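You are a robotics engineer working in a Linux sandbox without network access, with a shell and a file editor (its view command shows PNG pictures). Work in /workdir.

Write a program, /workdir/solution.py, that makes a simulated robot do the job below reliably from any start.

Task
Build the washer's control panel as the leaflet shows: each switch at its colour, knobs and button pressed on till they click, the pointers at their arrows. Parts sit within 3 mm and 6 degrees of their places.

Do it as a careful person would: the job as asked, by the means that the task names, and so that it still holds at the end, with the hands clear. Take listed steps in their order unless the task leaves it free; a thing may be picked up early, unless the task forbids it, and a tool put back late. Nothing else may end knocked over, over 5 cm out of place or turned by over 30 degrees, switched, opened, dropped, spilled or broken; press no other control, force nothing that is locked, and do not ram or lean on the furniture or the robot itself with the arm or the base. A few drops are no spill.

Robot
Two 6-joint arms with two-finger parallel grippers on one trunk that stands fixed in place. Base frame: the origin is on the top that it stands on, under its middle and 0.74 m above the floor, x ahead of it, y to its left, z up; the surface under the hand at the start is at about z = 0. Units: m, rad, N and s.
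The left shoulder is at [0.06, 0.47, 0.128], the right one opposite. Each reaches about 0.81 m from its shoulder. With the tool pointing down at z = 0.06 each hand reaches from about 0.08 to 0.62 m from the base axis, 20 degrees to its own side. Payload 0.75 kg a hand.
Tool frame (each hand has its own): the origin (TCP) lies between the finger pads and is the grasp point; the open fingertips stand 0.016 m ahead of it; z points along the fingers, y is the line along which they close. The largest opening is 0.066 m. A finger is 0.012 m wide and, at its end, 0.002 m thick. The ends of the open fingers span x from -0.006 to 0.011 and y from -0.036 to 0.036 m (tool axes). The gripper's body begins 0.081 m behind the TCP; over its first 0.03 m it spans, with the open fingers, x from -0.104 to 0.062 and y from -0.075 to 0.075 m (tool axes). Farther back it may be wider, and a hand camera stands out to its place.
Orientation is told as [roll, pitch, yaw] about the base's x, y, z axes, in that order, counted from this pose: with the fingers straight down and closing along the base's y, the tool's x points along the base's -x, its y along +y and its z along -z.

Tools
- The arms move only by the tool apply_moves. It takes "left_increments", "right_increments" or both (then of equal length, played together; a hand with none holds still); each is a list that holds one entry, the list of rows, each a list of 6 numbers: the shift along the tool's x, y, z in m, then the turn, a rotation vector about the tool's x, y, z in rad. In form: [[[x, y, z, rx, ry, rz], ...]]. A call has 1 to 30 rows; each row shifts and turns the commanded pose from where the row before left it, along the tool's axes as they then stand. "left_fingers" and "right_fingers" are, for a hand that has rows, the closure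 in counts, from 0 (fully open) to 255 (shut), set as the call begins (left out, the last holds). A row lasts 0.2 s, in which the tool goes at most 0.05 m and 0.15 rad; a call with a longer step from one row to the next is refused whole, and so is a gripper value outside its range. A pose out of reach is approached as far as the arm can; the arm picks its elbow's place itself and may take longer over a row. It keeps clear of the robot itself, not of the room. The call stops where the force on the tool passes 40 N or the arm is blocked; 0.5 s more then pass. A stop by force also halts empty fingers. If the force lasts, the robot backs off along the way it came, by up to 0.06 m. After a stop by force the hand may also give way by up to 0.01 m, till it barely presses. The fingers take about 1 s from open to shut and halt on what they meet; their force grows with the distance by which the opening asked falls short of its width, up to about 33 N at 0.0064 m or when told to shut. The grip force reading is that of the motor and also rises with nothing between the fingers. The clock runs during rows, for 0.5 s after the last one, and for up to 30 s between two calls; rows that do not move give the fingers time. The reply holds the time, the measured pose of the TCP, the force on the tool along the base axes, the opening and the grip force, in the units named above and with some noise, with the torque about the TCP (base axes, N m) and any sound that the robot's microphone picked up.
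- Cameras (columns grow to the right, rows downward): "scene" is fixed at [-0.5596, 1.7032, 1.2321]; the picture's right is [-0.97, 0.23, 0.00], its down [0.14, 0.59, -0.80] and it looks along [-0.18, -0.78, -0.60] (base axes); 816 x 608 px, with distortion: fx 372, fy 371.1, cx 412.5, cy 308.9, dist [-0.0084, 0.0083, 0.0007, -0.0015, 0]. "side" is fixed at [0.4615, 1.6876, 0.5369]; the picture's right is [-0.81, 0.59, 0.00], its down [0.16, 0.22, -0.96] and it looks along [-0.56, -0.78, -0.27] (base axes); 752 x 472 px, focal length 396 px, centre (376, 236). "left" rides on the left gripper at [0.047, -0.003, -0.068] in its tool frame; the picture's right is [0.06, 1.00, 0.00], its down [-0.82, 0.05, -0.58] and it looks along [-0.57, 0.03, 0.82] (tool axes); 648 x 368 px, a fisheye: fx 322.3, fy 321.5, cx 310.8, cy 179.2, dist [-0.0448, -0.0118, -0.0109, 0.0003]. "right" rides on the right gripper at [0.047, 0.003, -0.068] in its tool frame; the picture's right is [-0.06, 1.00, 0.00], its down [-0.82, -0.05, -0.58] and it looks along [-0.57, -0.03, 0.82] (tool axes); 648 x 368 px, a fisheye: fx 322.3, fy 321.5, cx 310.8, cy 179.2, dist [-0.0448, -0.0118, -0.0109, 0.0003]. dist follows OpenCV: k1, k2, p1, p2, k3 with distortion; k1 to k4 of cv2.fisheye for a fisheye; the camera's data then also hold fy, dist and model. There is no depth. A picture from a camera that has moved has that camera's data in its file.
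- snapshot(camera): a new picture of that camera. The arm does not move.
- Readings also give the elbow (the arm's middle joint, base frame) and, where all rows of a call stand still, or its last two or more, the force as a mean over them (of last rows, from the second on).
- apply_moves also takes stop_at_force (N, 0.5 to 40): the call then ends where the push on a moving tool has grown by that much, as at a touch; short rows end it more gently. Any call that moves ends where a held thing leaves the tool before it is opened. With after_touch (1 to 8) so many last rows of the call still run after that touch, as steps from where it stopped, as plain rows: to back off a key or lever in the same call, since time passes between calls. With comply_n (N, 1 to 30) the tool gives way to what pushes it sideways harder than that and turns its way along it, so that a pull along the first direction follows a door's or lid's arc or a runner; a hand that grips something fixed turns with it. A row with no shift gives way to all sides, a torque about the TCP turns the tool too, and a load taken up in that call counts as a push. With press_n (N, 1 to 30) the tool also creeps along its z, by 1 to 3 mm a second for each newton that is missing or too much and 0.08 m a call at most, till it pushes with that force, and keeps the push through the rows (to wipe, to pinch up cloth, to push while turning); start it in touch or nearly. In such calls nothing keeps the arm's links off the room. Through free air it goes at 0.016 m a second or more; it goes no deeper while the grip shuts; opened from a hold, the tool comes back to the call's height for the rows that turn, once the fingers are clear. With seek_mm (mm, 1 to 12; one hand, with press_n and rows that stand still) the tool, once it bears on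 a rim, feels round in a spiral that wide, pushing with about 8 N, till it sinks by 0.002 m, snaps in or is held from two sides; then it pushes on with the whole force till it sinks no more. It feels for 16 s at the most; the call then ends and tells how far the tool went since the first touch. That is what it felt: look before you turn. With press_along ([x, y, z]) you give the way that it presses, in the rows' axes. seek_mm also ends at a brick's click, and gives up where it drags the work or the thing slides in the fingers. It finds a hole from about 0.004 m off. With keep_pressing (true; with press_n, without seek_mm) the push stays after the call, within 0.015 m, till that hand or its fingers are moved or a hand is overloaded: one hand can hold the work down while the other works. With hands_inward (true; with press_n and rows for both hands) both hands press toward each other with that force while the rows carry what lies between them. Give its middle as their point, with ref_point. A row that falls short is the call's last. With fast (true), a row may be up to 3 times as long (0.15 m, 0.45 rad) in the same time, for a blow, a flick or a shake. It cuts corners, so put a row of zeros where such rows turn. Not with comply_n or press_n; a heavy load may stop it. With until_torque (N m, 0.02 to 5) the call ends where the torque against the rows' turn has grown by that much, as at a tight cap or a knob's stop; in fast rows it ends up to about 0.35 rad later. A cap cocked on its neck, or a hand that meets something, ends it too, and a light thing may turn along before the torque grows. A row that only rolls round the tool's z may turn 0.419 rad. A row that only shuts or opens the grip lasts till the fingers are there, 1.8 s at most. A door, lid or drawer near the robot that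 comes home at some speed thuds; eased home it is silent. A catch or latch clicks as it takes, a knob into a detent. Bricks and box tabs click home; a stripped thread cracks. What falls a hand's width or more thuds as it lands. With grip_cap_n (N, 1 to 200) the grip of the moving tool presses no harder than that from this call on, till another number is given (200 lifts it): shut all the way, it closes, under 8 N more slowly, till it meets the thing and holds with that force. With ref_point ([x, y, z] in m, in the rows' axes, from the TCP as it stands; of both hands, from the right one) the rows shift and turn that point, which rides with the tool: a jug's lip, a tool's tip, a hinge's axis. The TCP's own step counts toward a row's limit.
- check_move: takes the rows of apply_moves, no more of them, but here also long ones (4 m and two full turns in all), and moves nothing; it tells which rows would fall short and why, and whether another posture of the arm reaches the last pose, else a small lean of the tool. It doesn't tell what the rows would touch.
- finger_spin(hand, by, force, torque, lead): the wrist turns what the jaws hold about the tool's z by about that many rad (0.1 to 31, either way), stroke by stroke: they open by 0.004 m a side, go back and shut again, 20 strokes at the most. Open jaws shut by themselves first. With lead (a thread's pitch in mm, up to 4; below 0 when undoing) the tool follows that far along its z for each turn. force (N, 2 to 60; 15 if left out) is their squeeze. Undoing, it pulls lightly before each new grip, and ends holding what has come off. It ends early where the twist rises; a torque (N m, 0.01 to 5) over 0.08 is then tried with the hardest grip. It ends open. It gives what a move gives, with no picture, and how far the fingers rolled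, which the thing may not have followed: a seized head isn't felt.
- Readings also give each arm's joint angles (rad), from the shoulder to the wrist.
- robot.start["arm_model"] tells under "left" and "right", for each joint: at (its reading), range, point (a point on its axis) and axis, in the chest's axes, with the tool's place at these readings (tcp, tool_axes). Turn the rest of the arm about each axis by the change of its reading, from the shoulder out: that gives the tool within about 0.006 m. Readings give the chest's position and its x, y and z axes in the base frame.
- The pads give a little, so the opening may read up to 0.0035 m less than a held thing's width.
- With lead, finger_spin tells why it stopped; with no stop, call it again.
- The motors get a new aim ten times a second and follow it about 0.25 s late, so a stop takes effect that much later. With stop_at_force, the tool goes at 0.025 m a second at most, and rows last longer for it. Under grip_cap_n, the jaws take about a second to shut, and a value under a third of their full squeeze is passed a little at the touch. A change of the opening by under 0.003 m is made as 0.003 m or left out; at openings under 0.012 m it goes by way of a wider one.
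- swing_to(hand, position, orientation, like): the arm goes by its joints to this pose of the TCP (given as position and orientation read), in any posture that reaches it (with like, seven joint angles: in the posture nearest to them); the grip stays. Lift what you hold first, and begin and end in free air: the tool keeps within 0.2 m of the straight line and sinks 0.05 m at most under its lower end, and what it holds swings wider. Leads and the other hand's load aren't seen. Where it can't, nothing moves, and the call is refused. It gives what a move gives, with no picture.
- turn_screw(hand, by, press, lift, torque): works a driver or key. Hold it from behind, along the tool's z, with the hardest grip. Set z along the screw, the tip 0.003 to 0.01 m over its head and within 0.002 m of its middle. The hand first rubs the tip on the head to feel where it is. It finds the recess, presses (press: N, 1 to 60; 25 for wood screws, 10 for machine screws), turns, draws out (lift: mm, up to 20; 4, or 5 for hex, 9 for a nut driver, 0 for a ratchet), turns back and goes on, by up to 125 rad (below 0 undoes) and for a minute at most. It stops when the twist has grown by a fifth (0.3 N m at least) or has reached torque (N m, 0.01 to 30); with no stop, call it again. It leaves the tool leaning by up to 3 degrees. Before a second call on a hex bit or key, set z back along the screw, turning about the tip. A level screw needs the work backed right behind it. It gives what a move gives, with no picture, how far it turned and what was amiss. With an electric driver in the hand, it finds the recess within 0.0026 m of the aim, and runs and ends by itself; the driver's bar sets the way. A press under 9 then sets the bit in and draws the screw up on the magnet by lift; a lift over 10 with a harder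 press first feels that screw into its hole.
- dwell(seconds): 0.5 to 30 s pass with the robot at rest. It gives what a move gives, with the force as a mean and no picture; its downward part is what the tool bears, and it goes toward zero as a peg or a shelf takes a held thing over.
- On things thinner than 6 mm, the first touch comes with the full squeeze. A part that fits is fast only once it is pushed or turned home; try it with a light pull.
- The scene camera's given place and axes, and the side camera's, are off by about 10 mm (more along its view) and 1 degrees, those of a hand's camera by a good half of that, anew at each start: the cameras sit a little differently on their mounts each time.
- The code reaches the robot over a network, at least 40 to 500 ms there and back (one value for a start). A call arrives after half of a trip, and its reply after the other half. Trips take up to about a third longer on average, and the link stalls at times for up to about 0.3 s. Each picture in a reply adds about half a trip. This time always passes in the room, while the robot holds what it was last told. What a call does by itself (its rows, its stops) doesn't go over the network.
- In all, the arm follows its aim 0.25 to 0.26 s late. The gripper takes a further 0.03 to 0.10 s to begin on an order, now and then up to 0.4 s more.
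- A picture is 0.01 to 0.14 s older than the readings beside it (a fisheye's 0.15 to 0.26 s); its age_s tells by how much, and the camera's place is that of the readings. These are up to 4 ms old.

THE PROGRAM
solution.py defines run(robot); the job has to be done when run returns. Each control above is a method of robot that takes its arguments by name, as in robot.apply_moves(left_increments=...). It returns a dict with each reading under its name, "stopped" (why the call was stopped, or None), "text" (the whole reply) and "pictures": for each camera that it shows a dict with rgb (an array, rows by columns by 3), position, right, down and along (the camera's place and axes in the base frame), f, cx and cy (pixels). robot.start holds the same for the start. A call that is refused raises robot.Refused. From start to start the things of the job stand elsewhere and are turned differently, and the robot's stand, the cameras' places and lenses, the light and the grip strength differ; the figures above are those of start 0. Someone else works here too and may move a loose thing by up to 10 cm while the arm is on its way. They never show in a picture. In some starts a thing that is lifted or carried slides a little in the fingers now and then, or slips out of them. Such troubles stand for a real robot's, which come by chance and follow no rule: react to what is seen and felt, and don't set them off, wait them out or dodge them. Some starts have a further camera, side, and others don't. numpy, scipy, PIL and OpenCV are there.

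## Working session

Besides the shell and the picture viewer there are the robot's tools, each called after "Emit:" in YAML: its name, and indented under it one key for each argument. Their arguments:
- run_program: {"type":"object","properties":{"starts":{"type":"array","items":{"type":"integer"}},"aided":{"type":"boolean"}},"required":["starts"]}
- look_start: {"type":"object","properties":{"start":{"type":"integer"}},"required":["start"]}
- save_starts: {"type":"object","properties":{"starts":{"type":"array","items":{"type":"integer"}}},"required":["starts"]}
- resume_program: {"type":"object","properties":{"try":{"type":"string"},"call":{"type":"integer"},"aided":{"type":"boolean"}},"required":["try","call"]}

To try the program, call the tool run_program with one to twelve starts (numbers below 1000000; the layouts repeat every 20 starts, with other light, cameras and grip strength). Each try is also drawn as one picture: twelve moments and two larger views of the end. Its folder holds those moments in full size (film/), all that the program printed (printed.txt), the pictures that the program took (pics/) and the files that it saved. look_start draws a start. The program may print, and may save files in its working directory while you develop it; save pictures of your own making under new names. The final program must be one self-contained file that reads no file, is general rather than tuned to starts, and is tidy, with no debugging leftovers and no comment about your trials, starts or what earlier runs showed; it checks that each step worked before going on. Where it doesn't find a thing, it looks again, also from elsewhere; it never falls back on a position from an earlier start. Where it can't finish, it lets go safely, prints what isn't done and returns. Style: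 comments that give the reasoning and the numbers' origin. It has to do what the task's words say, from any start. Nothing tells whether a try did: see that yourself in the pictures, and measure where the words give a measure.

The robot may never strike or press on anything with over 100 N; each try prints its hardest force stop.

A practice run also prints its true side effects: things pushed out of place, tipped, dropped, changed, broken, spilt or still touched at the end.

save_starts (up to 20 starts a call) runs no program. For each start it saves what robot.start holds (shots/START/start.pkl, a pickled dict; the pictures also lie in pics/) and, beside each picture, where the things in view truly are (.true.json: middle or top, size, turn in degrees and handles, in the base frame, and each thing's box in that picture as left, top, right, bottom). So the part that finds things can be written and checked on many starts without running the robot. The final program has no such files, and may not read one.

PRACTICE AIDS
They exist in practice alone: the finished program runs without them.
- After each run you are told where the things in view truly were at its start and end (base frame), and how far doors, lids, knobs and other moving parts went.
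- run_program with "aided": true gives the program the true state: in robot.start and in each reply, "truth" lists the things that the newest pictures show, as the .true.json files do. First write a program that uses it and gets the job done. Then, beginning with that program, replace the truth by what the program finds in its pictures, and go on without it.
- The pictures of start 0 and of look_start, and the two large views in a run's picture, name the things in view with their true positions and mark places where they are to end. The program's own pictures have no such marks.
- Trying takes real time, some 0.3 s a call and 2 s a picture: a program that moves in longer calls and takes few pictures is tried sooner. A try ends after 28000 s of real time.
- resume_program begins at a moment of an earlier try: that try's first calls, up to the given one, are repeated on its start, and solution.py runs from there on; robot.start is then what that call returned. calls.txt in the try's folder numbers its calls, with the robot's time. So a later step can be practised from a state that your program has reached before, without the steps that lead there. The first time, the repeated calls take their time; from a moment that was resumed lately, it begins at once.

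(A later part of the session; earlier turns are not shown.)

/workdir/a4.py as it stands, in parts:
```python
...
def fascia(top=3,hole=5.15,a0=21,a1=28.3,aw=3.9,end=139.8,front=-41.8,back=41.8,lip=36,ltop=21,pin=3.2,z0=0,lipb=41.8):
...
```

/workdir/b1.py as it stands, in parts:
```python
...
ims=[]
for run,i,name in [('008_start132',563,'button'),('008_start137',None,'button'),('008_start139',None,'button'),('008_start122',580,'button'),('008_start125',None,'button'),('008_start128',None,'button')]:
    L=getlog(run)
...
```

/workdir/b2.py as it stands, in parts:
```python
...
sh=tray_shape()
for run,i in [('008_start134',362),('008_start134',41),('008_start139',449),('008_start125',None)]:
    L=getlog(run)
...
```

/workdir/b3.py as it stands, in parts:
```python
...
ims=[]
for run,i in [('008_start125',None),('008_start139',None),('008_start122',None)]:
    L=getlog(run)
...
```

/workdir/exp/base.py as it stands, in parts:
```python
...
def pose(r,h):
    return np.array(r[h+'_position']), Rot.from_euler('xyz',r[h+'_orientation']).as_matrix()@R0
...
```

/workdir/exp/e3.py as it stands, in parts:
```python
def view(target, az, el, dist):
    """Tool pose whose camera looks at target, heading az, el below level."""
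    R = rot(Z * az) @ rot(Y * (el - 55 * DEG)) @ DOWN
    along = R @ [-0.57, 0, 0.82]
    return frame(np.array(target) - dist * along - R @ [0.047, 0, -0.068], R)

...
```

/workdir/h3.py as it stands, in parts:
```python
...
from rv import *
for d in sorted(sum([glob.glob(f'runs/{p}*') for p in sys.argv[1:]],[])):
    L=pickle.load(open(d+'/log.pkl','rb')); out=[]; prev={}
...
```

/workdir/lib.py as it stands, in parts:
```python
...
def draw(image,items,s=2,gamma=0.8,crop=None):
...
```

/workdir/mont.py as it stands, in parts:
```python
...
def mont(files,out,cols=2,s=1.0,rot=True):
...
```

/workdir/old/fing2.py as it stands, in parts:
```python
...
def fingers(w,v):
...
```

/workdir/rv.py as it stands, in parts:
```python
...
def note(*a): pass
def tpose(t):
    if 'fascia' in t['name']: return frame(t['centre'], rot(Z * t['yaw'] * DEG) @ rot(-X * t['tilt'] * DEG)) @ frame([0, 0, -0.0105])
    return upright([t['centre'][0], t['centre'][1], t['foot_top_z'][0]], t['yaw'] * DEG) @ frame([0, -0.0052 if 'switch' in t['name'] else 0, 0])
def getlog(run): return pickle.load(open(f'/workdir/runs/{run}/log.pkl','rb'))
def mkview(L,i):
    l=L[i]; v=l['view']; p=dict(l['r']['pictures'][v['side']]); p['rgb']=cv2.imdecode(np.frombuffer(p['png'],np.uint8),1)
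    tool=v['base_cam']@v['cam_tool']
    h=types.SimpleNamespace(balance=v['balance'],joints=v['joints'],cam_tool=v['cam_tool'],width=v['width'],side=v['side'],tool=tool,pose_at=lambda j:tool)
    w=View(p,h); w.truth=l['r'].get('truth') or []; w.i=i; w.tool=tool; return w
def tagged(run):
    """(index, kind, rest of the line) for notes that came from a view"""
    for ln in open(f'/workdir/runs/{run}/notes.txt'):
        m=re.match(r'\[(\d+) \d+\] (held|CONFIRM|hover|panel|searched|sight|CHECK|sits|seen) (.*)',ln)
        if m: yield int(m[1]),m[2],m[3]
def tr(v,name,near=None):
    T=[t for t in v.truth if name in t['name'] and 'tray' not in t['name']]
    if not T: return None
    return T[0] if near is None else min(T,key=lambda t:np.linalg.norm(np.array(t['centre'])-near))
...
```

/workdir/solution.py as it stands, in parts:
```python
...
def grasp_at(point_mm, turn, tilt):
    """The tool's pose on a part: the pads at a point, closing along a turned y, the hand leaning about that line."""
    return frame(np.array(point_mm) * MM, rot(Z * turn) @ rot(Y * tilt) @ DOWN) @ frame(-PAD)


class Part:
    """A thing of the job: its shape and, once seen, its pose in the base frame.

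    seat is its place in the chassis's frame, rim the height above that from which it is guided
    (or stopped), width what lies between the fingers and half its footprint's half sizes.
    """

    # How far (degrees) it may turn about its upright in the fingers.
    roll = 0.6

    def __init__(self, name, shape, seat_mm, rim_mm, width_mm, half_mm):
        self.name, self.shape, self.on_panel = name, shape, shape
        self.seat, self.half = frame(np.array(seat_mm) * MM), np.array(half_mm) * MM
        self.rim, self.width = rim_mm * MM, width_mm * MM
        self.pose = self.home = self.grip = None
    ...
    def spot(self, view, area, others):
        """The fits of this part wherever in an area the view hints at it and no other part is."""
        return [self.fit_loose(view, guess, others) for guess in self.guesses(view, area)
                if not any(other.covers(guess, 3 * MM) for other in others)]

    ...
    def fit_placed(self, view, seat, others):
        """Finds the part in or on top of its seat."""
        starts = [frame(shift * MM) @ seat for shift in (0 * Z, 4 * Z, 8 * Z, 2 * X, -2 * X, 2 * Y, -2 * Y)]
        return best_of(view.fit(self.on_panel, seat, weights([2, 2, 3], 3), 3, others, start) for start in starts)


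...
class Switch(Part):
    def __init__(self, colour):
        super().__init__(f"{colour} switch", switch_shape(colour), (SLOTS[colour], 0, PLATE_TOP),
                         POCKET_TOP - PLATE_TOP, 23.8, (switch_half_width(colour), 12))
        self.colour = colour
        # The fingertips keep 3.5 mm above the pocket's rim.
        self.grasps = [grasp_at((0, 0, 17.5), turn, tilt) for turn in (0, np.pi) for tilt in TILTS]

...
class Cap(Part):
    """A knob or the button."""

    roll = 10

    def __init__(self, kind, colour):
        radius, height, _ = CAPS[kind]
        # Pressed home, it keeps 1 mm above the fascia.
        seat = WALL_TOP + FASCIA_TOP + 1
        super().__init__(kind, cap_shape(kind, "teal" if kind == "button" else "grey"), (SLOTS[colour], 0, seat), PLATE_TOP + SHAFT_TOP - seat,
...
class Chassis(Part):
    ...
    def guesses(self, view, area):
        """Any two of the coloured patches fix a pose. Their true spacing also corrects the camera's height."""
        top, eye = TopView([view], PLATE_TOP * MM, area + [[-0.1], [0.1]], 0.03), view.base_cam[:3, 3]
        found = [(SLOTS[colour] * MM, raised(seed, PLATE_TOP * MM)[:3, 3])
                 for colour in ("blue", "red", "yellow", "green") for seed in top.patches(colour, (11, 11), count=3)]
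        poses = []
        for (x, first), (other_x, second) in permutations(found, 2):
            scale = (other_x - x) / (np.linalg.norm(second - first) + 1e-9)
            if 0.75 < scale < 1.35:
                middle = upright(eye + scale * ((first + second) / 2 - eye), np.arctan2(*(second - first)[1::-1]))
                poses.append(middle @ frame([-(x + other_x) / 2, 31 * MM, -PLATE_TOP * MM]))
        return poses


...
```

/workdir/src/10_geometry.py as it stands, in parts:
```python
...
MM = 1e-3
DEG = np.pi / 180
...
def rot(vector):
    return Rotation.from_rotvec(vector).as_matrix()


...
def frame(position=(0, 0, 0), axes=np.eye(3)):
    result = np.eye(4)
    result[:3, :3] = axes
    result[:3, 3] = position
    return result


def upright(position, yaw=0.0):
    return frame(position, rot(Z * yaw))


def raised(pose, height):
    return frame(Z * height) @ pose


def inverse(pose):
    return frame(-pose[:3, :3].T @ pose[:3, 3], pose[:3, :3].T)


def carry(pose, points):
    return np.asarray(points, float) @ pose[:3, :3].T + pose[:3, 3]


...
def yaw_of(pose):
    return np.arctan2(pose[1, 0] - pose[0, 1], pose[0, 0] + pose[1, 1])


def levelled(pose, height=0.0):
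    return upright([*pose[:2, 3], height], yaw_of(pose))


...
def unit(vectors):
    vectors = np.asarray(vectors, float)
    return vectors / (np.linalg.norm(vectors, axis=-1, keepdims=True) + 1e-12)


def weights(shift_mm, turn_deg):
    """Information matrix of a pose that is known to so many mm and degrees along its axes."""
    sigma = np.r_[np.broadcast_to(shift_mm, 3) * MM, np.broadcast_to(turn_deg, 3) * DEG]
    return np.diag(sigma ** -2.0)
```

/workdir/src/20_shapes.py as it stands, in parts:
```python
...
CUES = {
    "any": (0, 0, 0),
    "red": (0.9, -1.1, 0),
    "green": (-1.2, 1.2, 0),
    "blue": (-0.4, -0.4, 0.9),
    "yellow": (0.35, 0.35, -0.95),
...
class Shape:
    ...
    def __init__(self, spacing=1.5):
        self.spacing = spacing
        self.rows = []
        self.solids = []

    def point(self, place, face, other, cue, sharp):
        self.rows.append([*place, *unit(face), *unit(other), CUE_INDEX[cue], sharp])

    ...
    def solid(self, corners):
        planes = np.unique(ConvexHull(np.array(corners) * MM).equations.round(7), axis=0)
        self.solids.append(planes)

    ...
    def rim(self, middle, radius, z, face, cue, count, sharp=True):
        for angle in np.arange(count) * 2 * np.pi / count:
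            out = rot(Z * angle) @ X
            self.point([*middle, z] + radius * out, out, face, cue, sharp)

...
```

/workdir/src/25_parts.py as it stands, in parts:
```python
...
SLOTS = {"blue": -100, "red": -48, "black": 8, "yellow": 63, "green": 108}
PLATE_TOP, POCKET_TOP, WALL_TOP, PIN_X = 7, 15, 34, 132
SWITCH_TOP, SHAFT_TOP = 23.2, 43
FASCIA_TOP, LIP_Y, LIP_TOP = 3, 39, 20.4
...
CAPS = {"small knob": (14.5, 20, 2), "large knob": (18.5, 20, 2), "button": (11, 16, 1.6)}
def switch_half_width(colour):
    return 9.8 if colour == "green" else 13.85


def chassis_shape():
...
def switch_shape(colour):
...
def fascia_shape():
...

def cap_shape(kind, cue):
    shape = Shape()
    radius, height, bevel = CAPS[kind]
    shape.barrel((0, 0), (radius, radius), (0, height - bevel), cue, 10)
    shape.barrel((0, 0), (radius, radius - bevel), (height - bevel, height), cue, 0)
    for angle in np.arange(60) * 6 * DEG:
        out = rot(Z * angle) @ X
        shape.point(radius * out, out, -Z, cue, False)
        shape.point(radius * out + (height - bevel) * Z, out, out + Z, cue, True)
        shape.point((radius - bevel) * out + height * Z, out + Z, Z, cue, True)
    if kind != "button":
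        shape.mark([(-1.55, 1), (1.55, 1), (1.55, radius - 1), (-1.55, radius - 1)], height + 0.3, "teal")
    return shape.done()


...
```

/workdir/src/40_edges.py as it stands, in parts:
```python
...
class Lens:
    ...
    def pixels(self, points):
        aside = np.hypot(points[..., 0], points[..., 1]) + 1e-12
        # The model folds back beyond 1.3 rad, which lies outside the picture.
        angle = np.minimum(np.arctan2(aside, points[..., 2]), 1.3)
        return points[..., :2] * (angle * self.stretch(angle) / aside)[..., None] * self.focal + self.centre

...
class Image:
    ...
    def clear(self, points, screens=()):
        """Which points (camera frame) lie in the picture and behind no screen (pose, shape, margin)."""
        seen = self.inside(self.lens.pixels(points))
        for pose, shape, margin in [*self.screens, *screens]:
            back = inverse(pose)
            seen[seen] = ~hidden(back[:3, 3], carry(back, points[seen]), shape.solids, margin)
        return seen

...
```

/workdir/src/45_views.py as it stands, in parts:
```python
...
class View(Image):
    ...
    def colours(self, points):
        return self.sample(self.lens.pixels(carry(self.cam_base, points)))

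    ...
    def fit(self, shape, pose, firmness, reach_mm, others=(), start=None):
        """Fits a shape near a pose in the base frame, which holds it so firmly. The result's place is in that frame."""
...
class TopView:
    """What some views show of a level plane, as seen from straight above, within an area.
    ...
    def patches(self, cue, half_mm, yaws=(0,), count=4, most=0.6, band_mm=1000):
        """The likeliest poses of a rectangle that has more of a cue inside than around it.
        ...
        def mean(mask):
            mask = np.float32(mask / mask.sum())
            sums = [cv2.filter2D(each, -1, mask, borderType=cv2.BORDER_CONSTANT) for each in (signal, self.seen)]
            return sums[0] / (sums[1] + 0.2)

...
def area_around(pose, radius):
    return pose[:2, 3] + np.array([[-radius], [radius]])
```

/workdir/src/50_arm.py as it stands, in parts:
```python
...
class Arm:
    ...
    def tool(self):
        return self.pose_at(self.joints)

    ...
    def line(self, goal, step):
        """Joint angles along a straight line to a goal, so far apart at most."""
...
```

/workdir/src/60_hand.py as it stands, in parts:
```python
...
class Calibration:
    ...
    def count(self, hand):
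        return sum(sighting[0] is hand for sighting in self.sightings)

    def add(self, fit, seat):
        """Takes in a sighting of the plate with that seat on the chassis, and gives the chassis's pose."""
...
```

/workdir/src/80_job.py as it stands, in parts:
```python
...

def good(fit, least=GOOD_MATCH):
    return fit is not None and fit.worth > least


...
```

View /workdir/v/a.png

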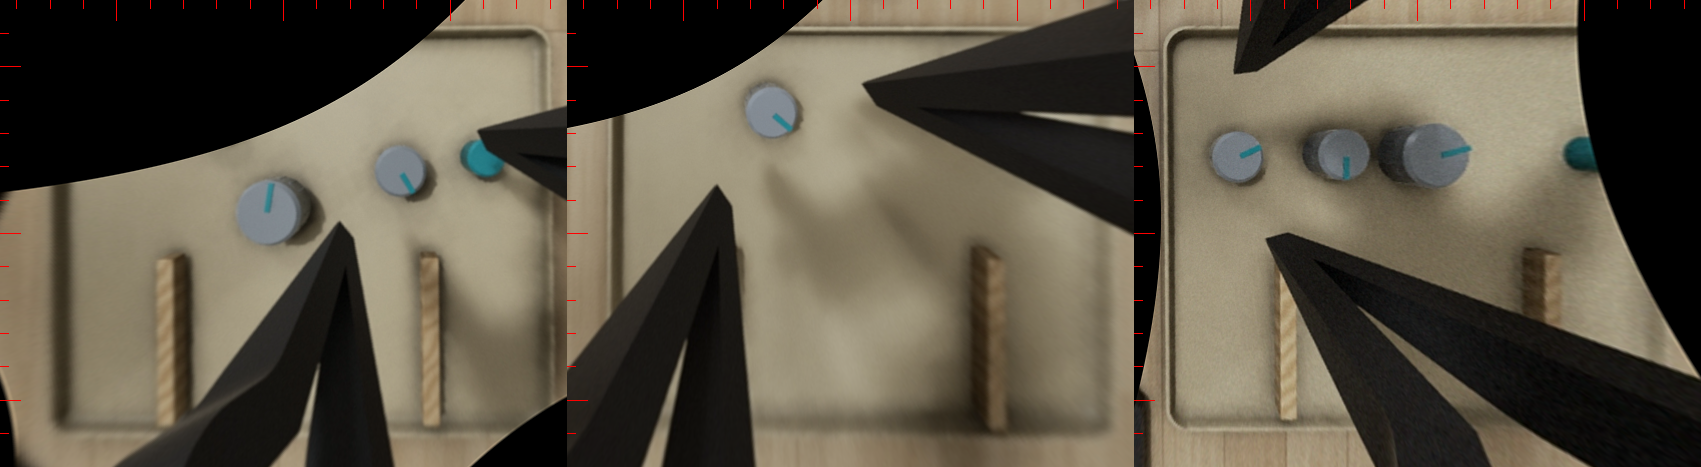

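```bash
cd /workdir && cp -r src old/src_008 && python3 - <<'E'
import re
def sub(f,a,b,n=1):
    s=open(f).read(); assert s.count(a)>=1,(f,a); assert n==0 or s.count(a)==n,(f,a,s.count(a)); open(f,'w').write(s.replace(a,b))
f='src/10_geometry.py'
sub(f,'''def levelled(''','''def tilt_of(pose):
    return np.arccos(np.clip(pose[2, 2], -1, 1))


def levelled(''')
sub(f,'''def weights(shift_mm, turn_deg):
    """Information matrix of a pose that is known to so many mm and degrees along its axes."""
    sigma = np.r_[np.broadcast_to(shift_mm, 3) * MM, np.broadcast_to(turn_deg, 3) * DEG]
    return np.diag(sigma ** -2.0)''','''def weights(shift_mm, turn_deg, axes=np.eye(3)):
    """Information matrix of a pose that is known to so many mm and degrees along some axes (in its own frame)."""
    sigma = np.r_[np.broadcast_to(shift_mm, 3) * MM, np.broadcast_to(turn_deg, 3) * DEG]
    both = np.kron(np.eye(2), axes)
    return both @ np.diag(sigma ** -2.0) @ both.T''')
f='src/20_shapes.py'
sub(f,'''        self.solids = []

''','''        self.solids = []
        self.corners = np.zeros((0, 3))

''')
sub(f,'''        planes = np.unique(ConvexHull(np.array(corners) * MM).equations.round(7), axis=0)
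        self.solids.append(planes)''','''        corners = np.array(corners) * MM
        self.corners = np.concatenate([self.corners, corners])
        self.solids.append(np.unique(ConvexHull(corners).equations.round(7), axis=0))''')
f='src/25_parts.py'
sub(f,'''def cap_shape(kind, cue):
''','''def cap_shape(kind, cue, close=False):
    """The bevel's inner edge only counts as sharp from close by."""
''')
sub(f,"shape.point(radius * out, out, -Z, cue, False)","shape.point(radius * out, out, -Z, cue, True)")
sub(f,"out + Z, Z, cue, True)","out + Z, Z, cue, close)")
E
cat > src/47_things.py <<'E'
# ---------------------------------------------------------------------------
# The things of the job: how each is found in a picture, held and seated
# ---------------------------------------------------------------------------

# Where things can lie: between the mast and the leaflet, and short of the wall on the right.
BENCH = np.array([[0.06, -0.56], [0.54, 0.6]])
# Most small parts stand on a tray's floor, which is this high.
FLOOR = 4 * MM
# Right fits find half of the expected edges or more, wrong ones about a third.
GOOD_MATCH = 0.5
DOWN = np.diag([-1.0, 1, -1])
# The middle of that part of the pads which does the holding, and of the fingertips, in the tool frame.
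PAD = np.array([0.003, 0, 0.010])
TIPS = np.array([0.0035, 0, 0.016])
# Leaning the hand gains up to 0.09 m of reach; any more and its body comes down on the shafts.
TILTS = np.array([0, 9, -9, 17, -17, 25, -25]) * DEG


def circle(count):
    return np.arange(count) * 2 * np.pi / count


def grasp_at(point_mm, turn, tilt):
    """The tool's pose on a part: the pads at a point, closing along a turned y, the hand leaning about that line."""
    return frame(np.array(point_mm) * MM, rot(Z * turn) @ rot(Y * tilt) @ DOWN) @ frame(-PAD)


def best_of(fits):
    return max(fits, key=lambda fit: fit.worth, default=None)


def good(fit, least=GOOD_MATCH):
    return fit is not None and fit.worth > least


class Part:
    """A thing of the job: its shape and, once seen, its pose in the base frame.

    seat is its place in the chassis's frame, rim the height above that from which it is guided
    (or stopped), and half its body's half sizes. With its grasps it can be brought to its seat;
    the spare ones only serve to move it to a better place.
    """

    # How far (degrees) it may turn about its upright in the fingers.
    roll = 0.6
    spare_grasps = ()

    def __init__(self, name, shape, seat_mm, rim_mm, half_mm):
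        self.name, self.shape, self.on_panel = name, shape, shape
        self.seat, self.rim, self.half = frame(np.array(seat_mm) * MM), rim_mm * MM, np.array(half_mm) * MM
        self.middle = Z * self.half[2]
        # Where it lay when it was taken, and its pose in the tool frame since then.
        self.pose = self.home = self.grip = None
        self.fitted = False
        self.tried_grasps = []

    def covers(self, pose, margin):
        """Whether a pose lies over or under this part's footprint."""
        place = np.r_[pose[:2, 3], self.pose[2, 3]]
        return np.all(np.abs(carry(inverse(self.pose), place))[:2] < self.half[:2] + margin)

    def lying(self, spot, axes):
        """Its pose with these axes, its middle over a spot and its lowest point level with that."""
        lowest = ((self.shape.points - self.middle) @ axes[2]).min()
        return frame(spot - Z * lowest, axes) @ frame(-self.middle)

    def spot(self, view, area, others, tipped=False):
        """The fits of this part wherever in an area the view hints at it and no other part is."""
        return [self.fit_loose(view, guess, others) for guess in self.guesses(view, area, tipped)
                if not any(other.covers(guess @ frame(self.middle), 3 * MM) for other in others)]

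    def find(self, view, area, others):
        """The best fit in an area, whichever way the part lies. Each less likely way has to fit clearly better."""
        best = None if self.pose is None else self.fit_loose(view, self.pose, others)
        fits = self.spot(view, area, others)
        tipped = self.spot(view, area, others, tipped=True)
        likeliest = sorted(fits + tipped, key=lambda fit: -fit.worth)[:4]
        leaning = [self.fit_loose(view, fit.place, others, lean=15) for fit in likeliest]
        for rivals, lead in [(fits, 0.02), (tipped, 0.06), (leaning, 0.1)]:
            rival = best_of(rivals)
            if good(rival, best.worth + lead if best else 0):
                best = rival
        return best

    def fit_loose(self, view, guess, others, lean=1):
        return view.fit(self.shape, guess, weights([6, 6, 2 + lean / 4], [lean, lean, 20], guess[:3, :3].T), 5, others)

    def fit_held(self, view, tool, grasp, grip):
        """Finds the part in the fingers, which took it by a grasp and had it last at a grip.

        The pads centre it and square it up, but it may slide along them, most of all downward.
        """
        firmness = weights([3, 0.5, 2.5], [0.6, 1, self.roll], rot(Z * np.arctan2(-grasp[0, 1], grasp[1, 1])))
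        taken = tool @ inverse(grasp)
        slides = [taken @ frame(-Z * slide * MM) for slide in (0, 4, 8, 12)]
        starts = [(taken, tool @ grip)] + [(taken, taken @ frame(side * 3 * MM * grasp[:3, 0])) for side in (-1, 1)]
        return best_of(view.fit(self.on_panel, prior, firmness, 3, start=start)
                       for prior, start in starts + list(zip(slides, slides)))

    def fit_placed(self, view, seat, others):
        """Finds the part in or on top of its seat."""
        starts = [frame(shift * MM) @ seat for shift in (0 * Z, 4 * Z, 8 * Z, 2 * X, -2 * X, 2 * Y, -2 * Y)]
        return best_of(view.fit(self.on_panel, seat, weights([2, 2, 3], 3), 3, others, start) for start in starts)


class Switch(Part):
    def __init__(self, colour):
        super().__init__(f"{colour} switch", switch_shape(colour), (SLOTS[colour], 0, PLATE_TOP),
                         POCKET_TOP - PLATE_TOP, (switch_half_width(colour), 11.9, SWITCH_TOP / 2))
        self.colour = colour
        # The fingertips keep 3.5 mm above the pocket's rim.
        self.grasps = [grasp_at((0, 0, 17.5), turn, tilt) for turn in (0, np.pi) for tilt in TILTS]
        self.spare_grasps = [grasp_at((0, 0, 14), turn, tilt) for turn in circle(4) for tilt in circle(36)]

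    def width(self, grasp):
        return 2 * np.abs(grasp[:3, 1]) @ self.half

    def guesses(self, view, area, tipped):
        # It can lie on three of its sides, or on its terminals and its shaft's tip.
        ways = [X * 90, Y * 90, -Y * 90, -X * 116] if tipped else [0 * X]
        seeds = TopView([view], 0.015, area, 0.03).patches(self.colour, (13, 13), count=3)
        return [self.lying(seed[:3, 3] + Z * FLOOR, rot(Z * yaw) @ rot(way * DEG))
                for seed in seeds for way in ways for yaw in circle(12)]


class Cap(Part):
    """A knob or the button."""

    roll = 10

    def __init__(self, kind, colour):
        radius, height, _ = CAPS[kind]
        self.cue = "teal" if kind == "button" else "grey"
        # Pressed home, it keeps 1 mm above the fascia.
        seat = WALL_TOP + FASCIA_TOP + 1
        super().__init__(kind, cap_shape(kind, self.cue), (SLOTS[colour], 0, seat), PLATE_TOP + SHAFT_TOP - seat,
                         (radius, radius, height / 2))
        self.radius, self.height = radius * MM, height * MM
        # Against the grey fascia its colour tells nothing.
        self.on_panel = cap_shape(kind, "any", close=True)
        self.grasps = [grasp_at((0, 0, height - 5.5), turn, tilt) for turn in circle(24) for tilt in TILTS]
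        self.spare_grasps = [grasp_at((0, 0, 10), turn, tilt) for turn in circle(24) for tilt in circle(36)]

    def width(self, grasp):
        return 2 * self.radius

    def guesses(self, view, area, tipped):
        ways = [rot(Z * yaw) @ rot(X * 90 * DEG) for yaw in circle(12)] if tipped else [np.eye(3)]
        seeds = TopView([view], 0.014, area, 0.04).patches(self.cue, self.half[:2] / MM, count=10, most=0.4)
        return [self.lying(seed[:3, 3] + Z * FLOOR, way) for seed in seeds for way in ways]

    def fit_loose(self, view, guess, others, lean=1):
        """The outline leaves open which end is which and where the pointer is; the colours tell both."""
        first = super().fit_loose(view, self.pointing(view, guess), others, lean).place
        return view.fit(self.shape, self.pointing(view, self.top_first(view, first)), weights(2, [1, 1, 5]), 1, others)

    def top_first(self, view, pose):
        """The pose, turned end over end if the dark hole for the shaft isn't where it should be."""
        facing = unit(carry(inverse(pose), view.base_cam[:3, 3]) - self.middle)[2]
        ring = rot(np.outer(circle(12), Z)) @ X
        points = carry(pose, np.array([1.2 * MM * ring, 0.6 * self.radius * ring]) + Z * self.height * (facing > 0))
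        if abs(facing) < 0.3 or not view.clear(carry(view.cam_base, points[0])).all():
            return pose
        middle, around = np.percentile(view.colours(points).sum(axis=2), 70, axis=1)
        return pose @ frame(2 * self.middle, rot(X * np.pi)) if (middle < 0.6 * around) == (facing > 0) else pose

    def pointing(self, view, pose):
        """The pose, turned so that its y runs along the teal pointer, if that is in view. The button has none."""
        if self.name == "button" or carry(inverse(pose), view.base_cam[:3, 3])[2] < 2 * self.height:
            return pose
        angles = circle(90)
        lines = rot(np.outer(angles, Z)) @ Y
        points = lines[:, None] * np.linspace(0.3, 0.85, 8)[:, None] * self.radius + Z * self.height
        teal = (view.colours(carry(pose, points)) @ CUES["teal"]).mean(axis=1)
        peak = np.maximum(teal - (teal.max() + np.median(teal)) / 2, 0)
        return pose @ upright([0, 0, 0], np.angle(peak @ np.exp(1j * angles)))


class Fascia(Part):
    def __init__(self):
        # Its holes pass the shafts with 2 mm to spare; the chassis's pins, 8 mm high, are the close fit.
        super().__init__("fascia", fascia_shape(), (0, 0, WALL_TOP), 8, (140, 42, FASCIA_TOP / 2))
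        self.grasps = [grasp_at((0, LIP_Y, 13), turn, tilt) for turn in (0, np.pi) for tilt in TILTS]

    def width(self, grasp):
        return 5.8 * MM

    def guesses(self, view, area, tipped):
        seeds = TopView([view], 0.015, area, 0.16).patches("grey", (140, 43), circle(48)[:24], 3, 0.35)
        # It lies on two sticks, 14 mm up, or has slid off them with its lip down; fallen, it may lie on anything.
        ways = [(0.002, 0), (0.025, -15 * DEG), (0.04, 0)] if tipped else [(0.014, 0), (0.014, 18 * DEG)]
        return [seed @ upright([0, 0, height], yaw) @ frame([x, 0, 0], rot(-X * tilt))
                for seed in seeds for yaw in (0, np.pi) for height, tilt in ways for x in (-0.012, 0, 0.012)]

    def fit_loose(self, view, guess, others, lean=1):
        return view.fit(self.shape, guess, weights([15, 8, 5], [8 + lean / 2, 3 + lean / 2, 6]), 12, others)


class Chassis(Part):
    def __init__(self):
        super().__init__("chassis", chassis_shape(), (0, 0, 0), 0, (138, 46, WALL_TOP / 2))
        self.fitted = True

    def width(self, grasp):
        return 11.3 * MM

    def guesses(self, view, area):
        """Any two of the coloured patches fix a pose. Their true spacing also corrects the camera's height."""
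        top, eye = TopView([view], PLATE_TOP * MM, area + [[-0.1], [0.1]], 0.03), view.base_cam[:3, 3]
        found = [(SLOTS[colour] * MM, raised(seed, PLATE_TOP * MM)[:3, 3])
                 for colour in ("blue", "red", "yellow", "green") for seed in top.patches(colour, (11, 11), count=3)]
        poses = []
        for (x, first), (other_x, second) in permutations(found, 2):
            scale = (other_x - x) / (np.linalg.norm(second - first) + 1e-9)
            if 0.75 < scale < 1.35:
                middle = upright(eye + scale * ((first + second) / 2 - eye), np.arctan2(*(second - first)[1::-1]))
                poses.append(middle @ frame([-(x + other_x) / 2, 31 * MM, -PLATE_TOP * MM]))
        return poses


def tray_edges(views, area, sticks):
    """Points around the rim of the tray that stands in an area, and around the sticks that bear the fascia.

    The tray is 310 by 250 mm, and rim and sticks are 14 mm high. It is found to about 3 mm, which is added.
    """
    found = TopView(views, 0.012, area, 0.17).patches("beige", (154, 124), np.arange(-12, 13, 1.5) * DEG, 1, 0.15, 12)
    boxes = [((0, 0), (153.5 + out, 123.5 + out)) for out in (-4, 0, 4)] + [((x, -65), (8, 53)) for x in sticks]
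    corners = np.array([(1, 1), (-1, 1), (-1, -1), (1, -1), (1, 1)])
    points = np.concatenate([middle + np.linspace(start, end, int(np.abs(end - start) @ half / 4)) * half
                             for middle, half in boxes for start, end in zip(corners, corners[1:])])
    note("tray", [(pose[:2, 3] * 1e3, yaw_of(pose) / DEG) for pose in found])  # dev
    return carry(found[0], np.c_[points, np.full(len(points), 14)] * MM) if found else np.zeros((0, 3))
E
cat > b4.py <<'E'
"""re-runs find() on the hover views of some runs"""
from rv import *
import collections
def mk(name):
    if 'switch' in name: return Switch(name.split()[0])
    if 'fascia' in name: return Fascia()
    return Cap(name,'blue')
S=collections.defaultdict(list); t0=time.process_time(); n=0
for d in sorted(sum([glob.glob(f'runs/{p}*') for p in sys.argv[1].split(',')],[])):
    run=d.split('/')[1]; L=getlog(run); seen=set()
    for i,k,r in tagged(run):
        if k!='hover': continue
        m=re.match(r'(.*?) w([\d.]+) n\d+ \[(.*?)\] (-?\d+)',r)
        if not m or len(sys.argv)>2 and sys.argv[2] not in m[1]: continue
        name=m[1]; pos=np.array(m[3].split(),float)*MM; key=(name,tuple((pos/0.02).round()))
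        if key in seen: continue
        seen.add(key); v=mkview(L,i); t=tr(v,name,pos)
        if t is None or np.linalg.norm(np.array(t['centre'])[:2]-pos[:2])>0.03: continue
        part=mk(name); part.pose=upright([pos[0]+.002,pos[1]-.002,pos[2]],int(m[4])*DEG+.05)
        area=area_around(part.pose,0.03)
        a=best_of(part.spot(v,area,[])); b=best_of(part.spot(v,area,[],True)); f=part.find(v,area,[]); n+=1
        S[name].append((a.worth if a else 0,b.worth if b else 0,f.worth,(f.place[2,3]-tpose(t)[2,3])*1e3))
        if abs(tilt_of(f.place)/DEG-t['tilt'])>5 or f.worth<0.52: print(run,i,name,'upright %.2f tipped %.2f found %.2f'%S[name][-1][:3],'tilt',round(tilt_of(f.place)/DEG),'true',t['tilt'])
for k,v in S.items():
    v=np.array(v); print(k,len(v),'upright min/med',v[:,0].min().round(2),np.median(v[:,0]).round(2),'tipped max/med',v[:,1].max().round(2),np.median(v[:,1]).round(2),'least lead',(v[:,0]-v[:,1]).min().round(2),'z',v[:,3].mean().round(1),v[:,3].std().round(1))
print('s each',(time.process_time()-t0)/n)
E
sed -i 's/^def good(fit, least=GOOD_MATCH):/def good_(fit, least=GOOD_MATCH):/' src/80_job.py; (python3 b4.py 008 switch > /tmp/b4a.txt 2>&1 &); python3 b4.py 008 n; sleep 20; cat /tmp/b4a.txt
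```

```text
008_start122 404 small knob upright 0.59 tipped 0.29 found 0.72 tilt 14 true 0
008_start122 580 button upright 0.72 tipped 0.29 found 0.84 tilt 5 true 0
008_start131 603 button upright 0.69 tipped 0.28 found 0.83 tilt 5 true 0
green switch 12 upright min/med 0.65 0.79 tipped max/med 0.56 0.51 least lead 0.17 z -1.0 0.8
small knob 35 upright min/med 0.39 0.69 tipped max/med 0.35 0.27 least lead 0.04 z -0.5 1.8
large knob 11 upright min/med 0.59 0.74 tipped max/med 0.28 0.2 least lead 0.37 z -0.5 0.8
button 13 upright min/med 0.36 0.82 tipped max/med 0.49 0.28 least lead 0.03 z -1.7 1.0
s each 0.9490057447746478
```

```bash
cd /workdir && sleep 45; cat /tmp/b4a.txt; cat > b5.py <<'E'
from rv import *
def mk(name):
    if 'switch' in name: return Switch(name.split()[0])
    return Cap(name,'blue')
ims=[]
for run,i,name in [('008_start122',404,'small knob'),('008_start122',580,'button'),('008_start131',603,'button'),('008_start125',526,'button'),('008_start134',407,'small knob'),('008_start137',668,'button')]:
    L=getlog(run); v=mkview(L,i); t=min([t for t in v.truth if name in t['name']],key=lambda t:np.linalg.norm(np.array(t['centre'])-v.tool[:3,3])); part=mk(name)
    area=area_around(tpose(t),0.03)
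    for f in (best_of(part.spot(v,area,[])),part.find(v,area,[])):
        c=v.lens.pixels(f.pose[:3,3]+f.pose[:3,2]*0.008); print(run,i,round(f.worth,2),round(tilt_of(f.place)/DEG),(f.place[:3,3]*1e3).round(1))
        x,y=int(c[0]),max(int(c[1]),55)
        ims.append(draw(v,[(part.shape,f.pose)],s=3,crop=(x-55,y-55,x+55,y+55)))
mont(ims,'v/a.png',4,1,False)
E
python3 b5.py
```

```text
blue switch 12 upright min/med 0.71 0.79 tipped max/med 0.59 0.55 least lead 0.19 z -0.5 1.3
red switch 12 upright min/med 0.77 0.81 tipped max/med 0.63 0.57 least lead 0.19 z -0.7 1.2
black switch 13 upright min/med 0.3 0.74 tipped max/med 0.62 0.54 least lead -0.13 z -0.4 1.1
yellow switch 12 upright min/med 0.7 0.81 tipped max/med 0.58 0.55 least lead 0.21 z -0.5 1.1
green switch 12 upright min/med 0.65 0.79 tipped max/med 0.56 0.51 least lead 0.17 z -1.0 0.8
s each 2.1664040619016394
008_start122 404 0.59 0 [ 397.5 -288.4    2.5]
008_start122 404 0.72 14 [ 399.4 -282.1   -4.7]
008_start122 580 0.72 1 [ 445.8 -267.5    0.9]
008_start122 580 0.85 5 [ 445.1 -267.5    1.6]
008_start131 603 0.69 1 [ 422.2 -159.1    1.7]
008_start131 603 0.83 5 [ 421.4 -159.1    2.1]
008_start125 526 0.36 1 [ 425.1 -181.7    3.1]
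008_start125 526 0.62 6 [ 422.2 -180.4   -6.6]
008_start134 407 0.46 0 [253.6 -92.9   5.7]
008_start134 407 0.63 20 [253.5 -87.8   8.3]
008_start137 668 0.59 0 [ 440.6 -169.8    4.4]
008_start137 668 0.59 0 [ 440.6 -169.8    4.4]
```

View /workdir/v/a.png

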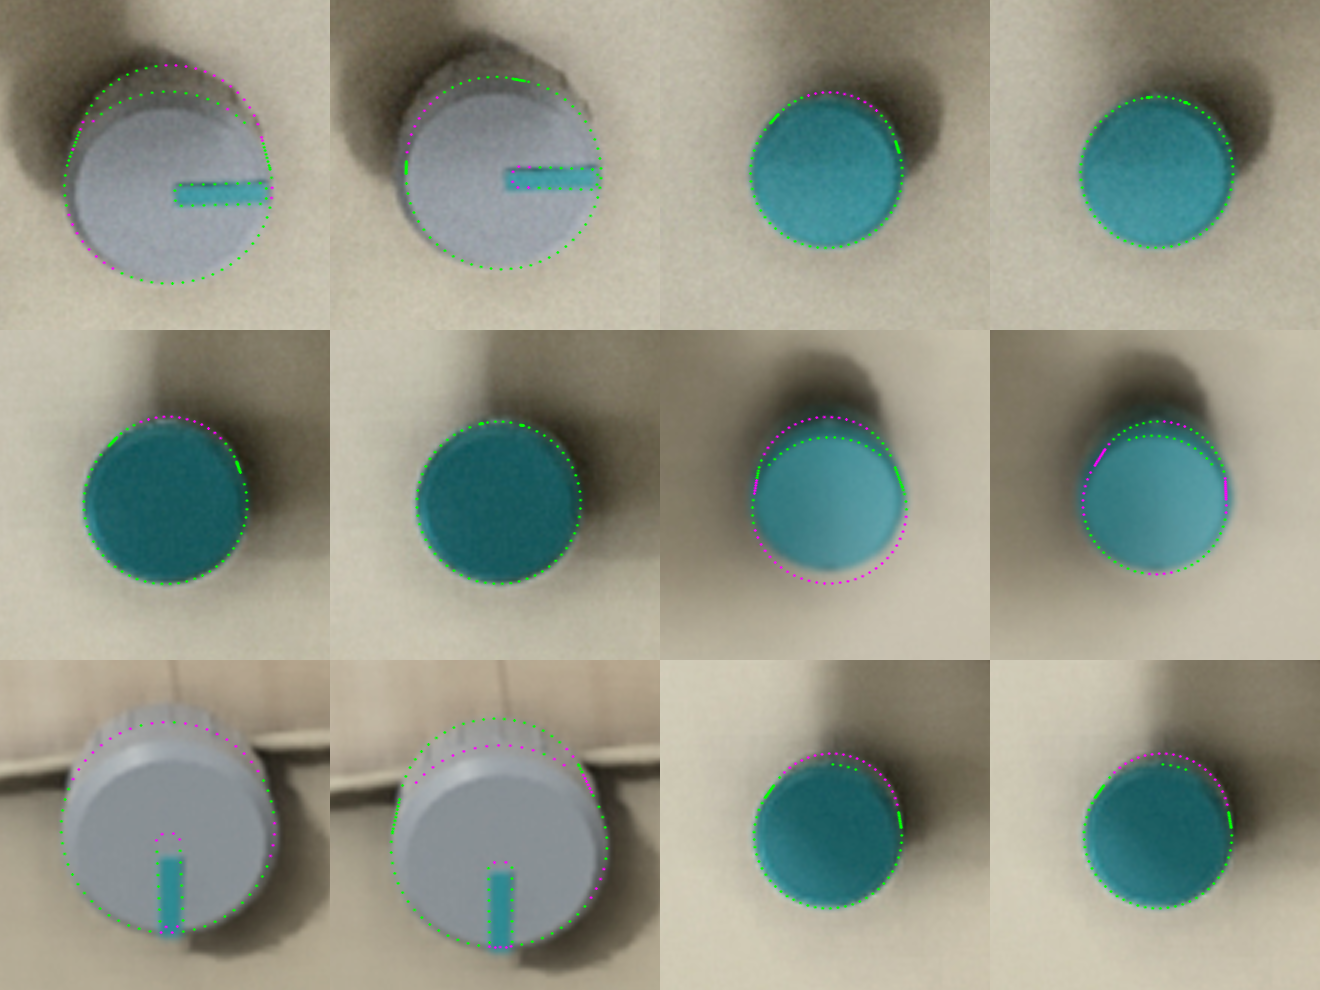

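```bash
cd /workdir && cat > ed.py <<'E'
def sub(f,a,b,n=1):
    f='/workdir/src/'+[x for x in __import__('os').listdir('/workdir/src') if x.startswith(str(f))][0]
    s=open(f).read(); assert s.count(a)>=1,(f,a); assert n==0 or s.count(a)==n,(f,a,s.count(a)); open(f,'w').write(s.replace(a,b))
E
python3 - <<'E'
from ed import sub
sub(25,'''def cap_shape(kind, cue, close=False):
    """The bevel's inner edge only counts as sharp from close by."""
''','''def cap_shape(kind, cue):
''')
sub(25,'''        shape.point((radius - bevel) * out + height * Z, out + Z, Z, cue, close)''','''        # The button's top is rounded into its bevel.
        shape.point((radius - bevel) * out + height * Z, out + Z, Z, cue, kind != "button")''')
sub(47,'"any", close=True)','"any")')
sub(47,'''        best = None if self.pose is None else self.fit_loose(view, self.pose, others)
        fits = self.spot(view, area, others)
        tipped = self.spot(view, area, others, tipped=True)
        likeliest = sorted(fits + tipped, key=lambda fit: -fit.worth)[:4]
        leaning = [self.fit_loose(view, fit.place, others, lean=15) for fit in likeliest]
        for rivals, lead in [(fits, 0.02), (tipped, 0.06), (leaning, 0.1)]:
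            rival = best_of(rivals)
            if good(rival, best.worth + lead if best else 0):
                best = rival
        return best
''','''        kept = [] if self.pose is None else [self.fit_loose(view, self.pose, others)]
        standing, tipped = (self.spot(view, area, others, tipped) for tipped in (False, True))
        ranked = [(fit.worth - handicap, fit) for fits, handicap in [(kept, 0), (standing, 0.02), (tipped, 0.08)] for fit in fits]
        ranked = [fit for _, fit in sorted(ranked, key=lambda pair: -pair[0])]
        if ranked and good(ranked[0]):
            return ranked[0]
        # It may lean on something. So free a fit finds more edges by chance, too.
        leaning = best_of(self.fit_loose(view, fit.place, others, lean=15) for fit in ranked[:4])
        return leaning if good(leaning, GOOD_MATCH + 0.05) else None
''')
sub(47,'''        first = super().fit_loose(view, self.pointing(view, guess), others, lean).place
        return view.fit(self.shape, self.pointing(view, self.top_first(view, first)), weights(2, [1, 1, 5]), 1, others)
''','''        first = super().fit_loose(view, self.pointing(view, guess), others, lean)
        if not good(first, 0.15):
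            return first
        pose = self.top_first(view, first.place)
        # Its rims are easily taken for one another, which puts it a little too near or too far.
        toward = unit((view.base_cam - pose)[:3, 3] * [1, 1, 0])
        return best_of(view.fit(self.shape, self.pointing(view, frame(shift * MM * toward) @ pose),
                                weights(2, [lean, lean, 5]), 2, others) for shift in (0, 2.5, -2.5))
''')
E
sed -i 's/f=part.find(v,area,\[\]); n+=1/f=part.find(v,area,[]); n+=1\n        if f is None: print(run,i,name,"NONE",a and a.worth,b and b.worth); continue/' b4.py; (python3 b4.py 008 black > /tmp/b4a.txt 2>&1; python3 b4.py 007,008 button >> /tmp/b4a.txt 2>&1 ) & python3 b4.py 007,008 knob; wait; cat /tmp/b4a.txt
```

```text
007_start101 567 large knob NONE 0.1235537248859564 0.18424779800443064
007_start101 686 large knob NONE 0.19380454172428543 0.19622270794297794
007_start113 613 small knob NONE 0.11391073503607016 0.14831872302065333
008_start134 407 small knob NONE 0.43819456202984924 0.2343678872860539
small knob 47 upright min/med 0.59 0.67 tipped max/med 0.35 0.27 least lead 0.3 z -0.3 0.6
large knob 15 upright min/med 0.59 0.65 tipped max/med 0.27 0.21 least lead 0.38 z -0.2 0.7
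s each 1.5895624997575757
black switch 13 upright min/med 0.3 0.74 tipped max/med 0.62 0.54 least lead -0.13 z -0.4 1.1
s each 3.489745052153846
button 16 upright min/med 0.6 0.82 tipped max/med 0.5 0.28 least lead 0.34 z -1.7 1.0
s each 1.404974299
```

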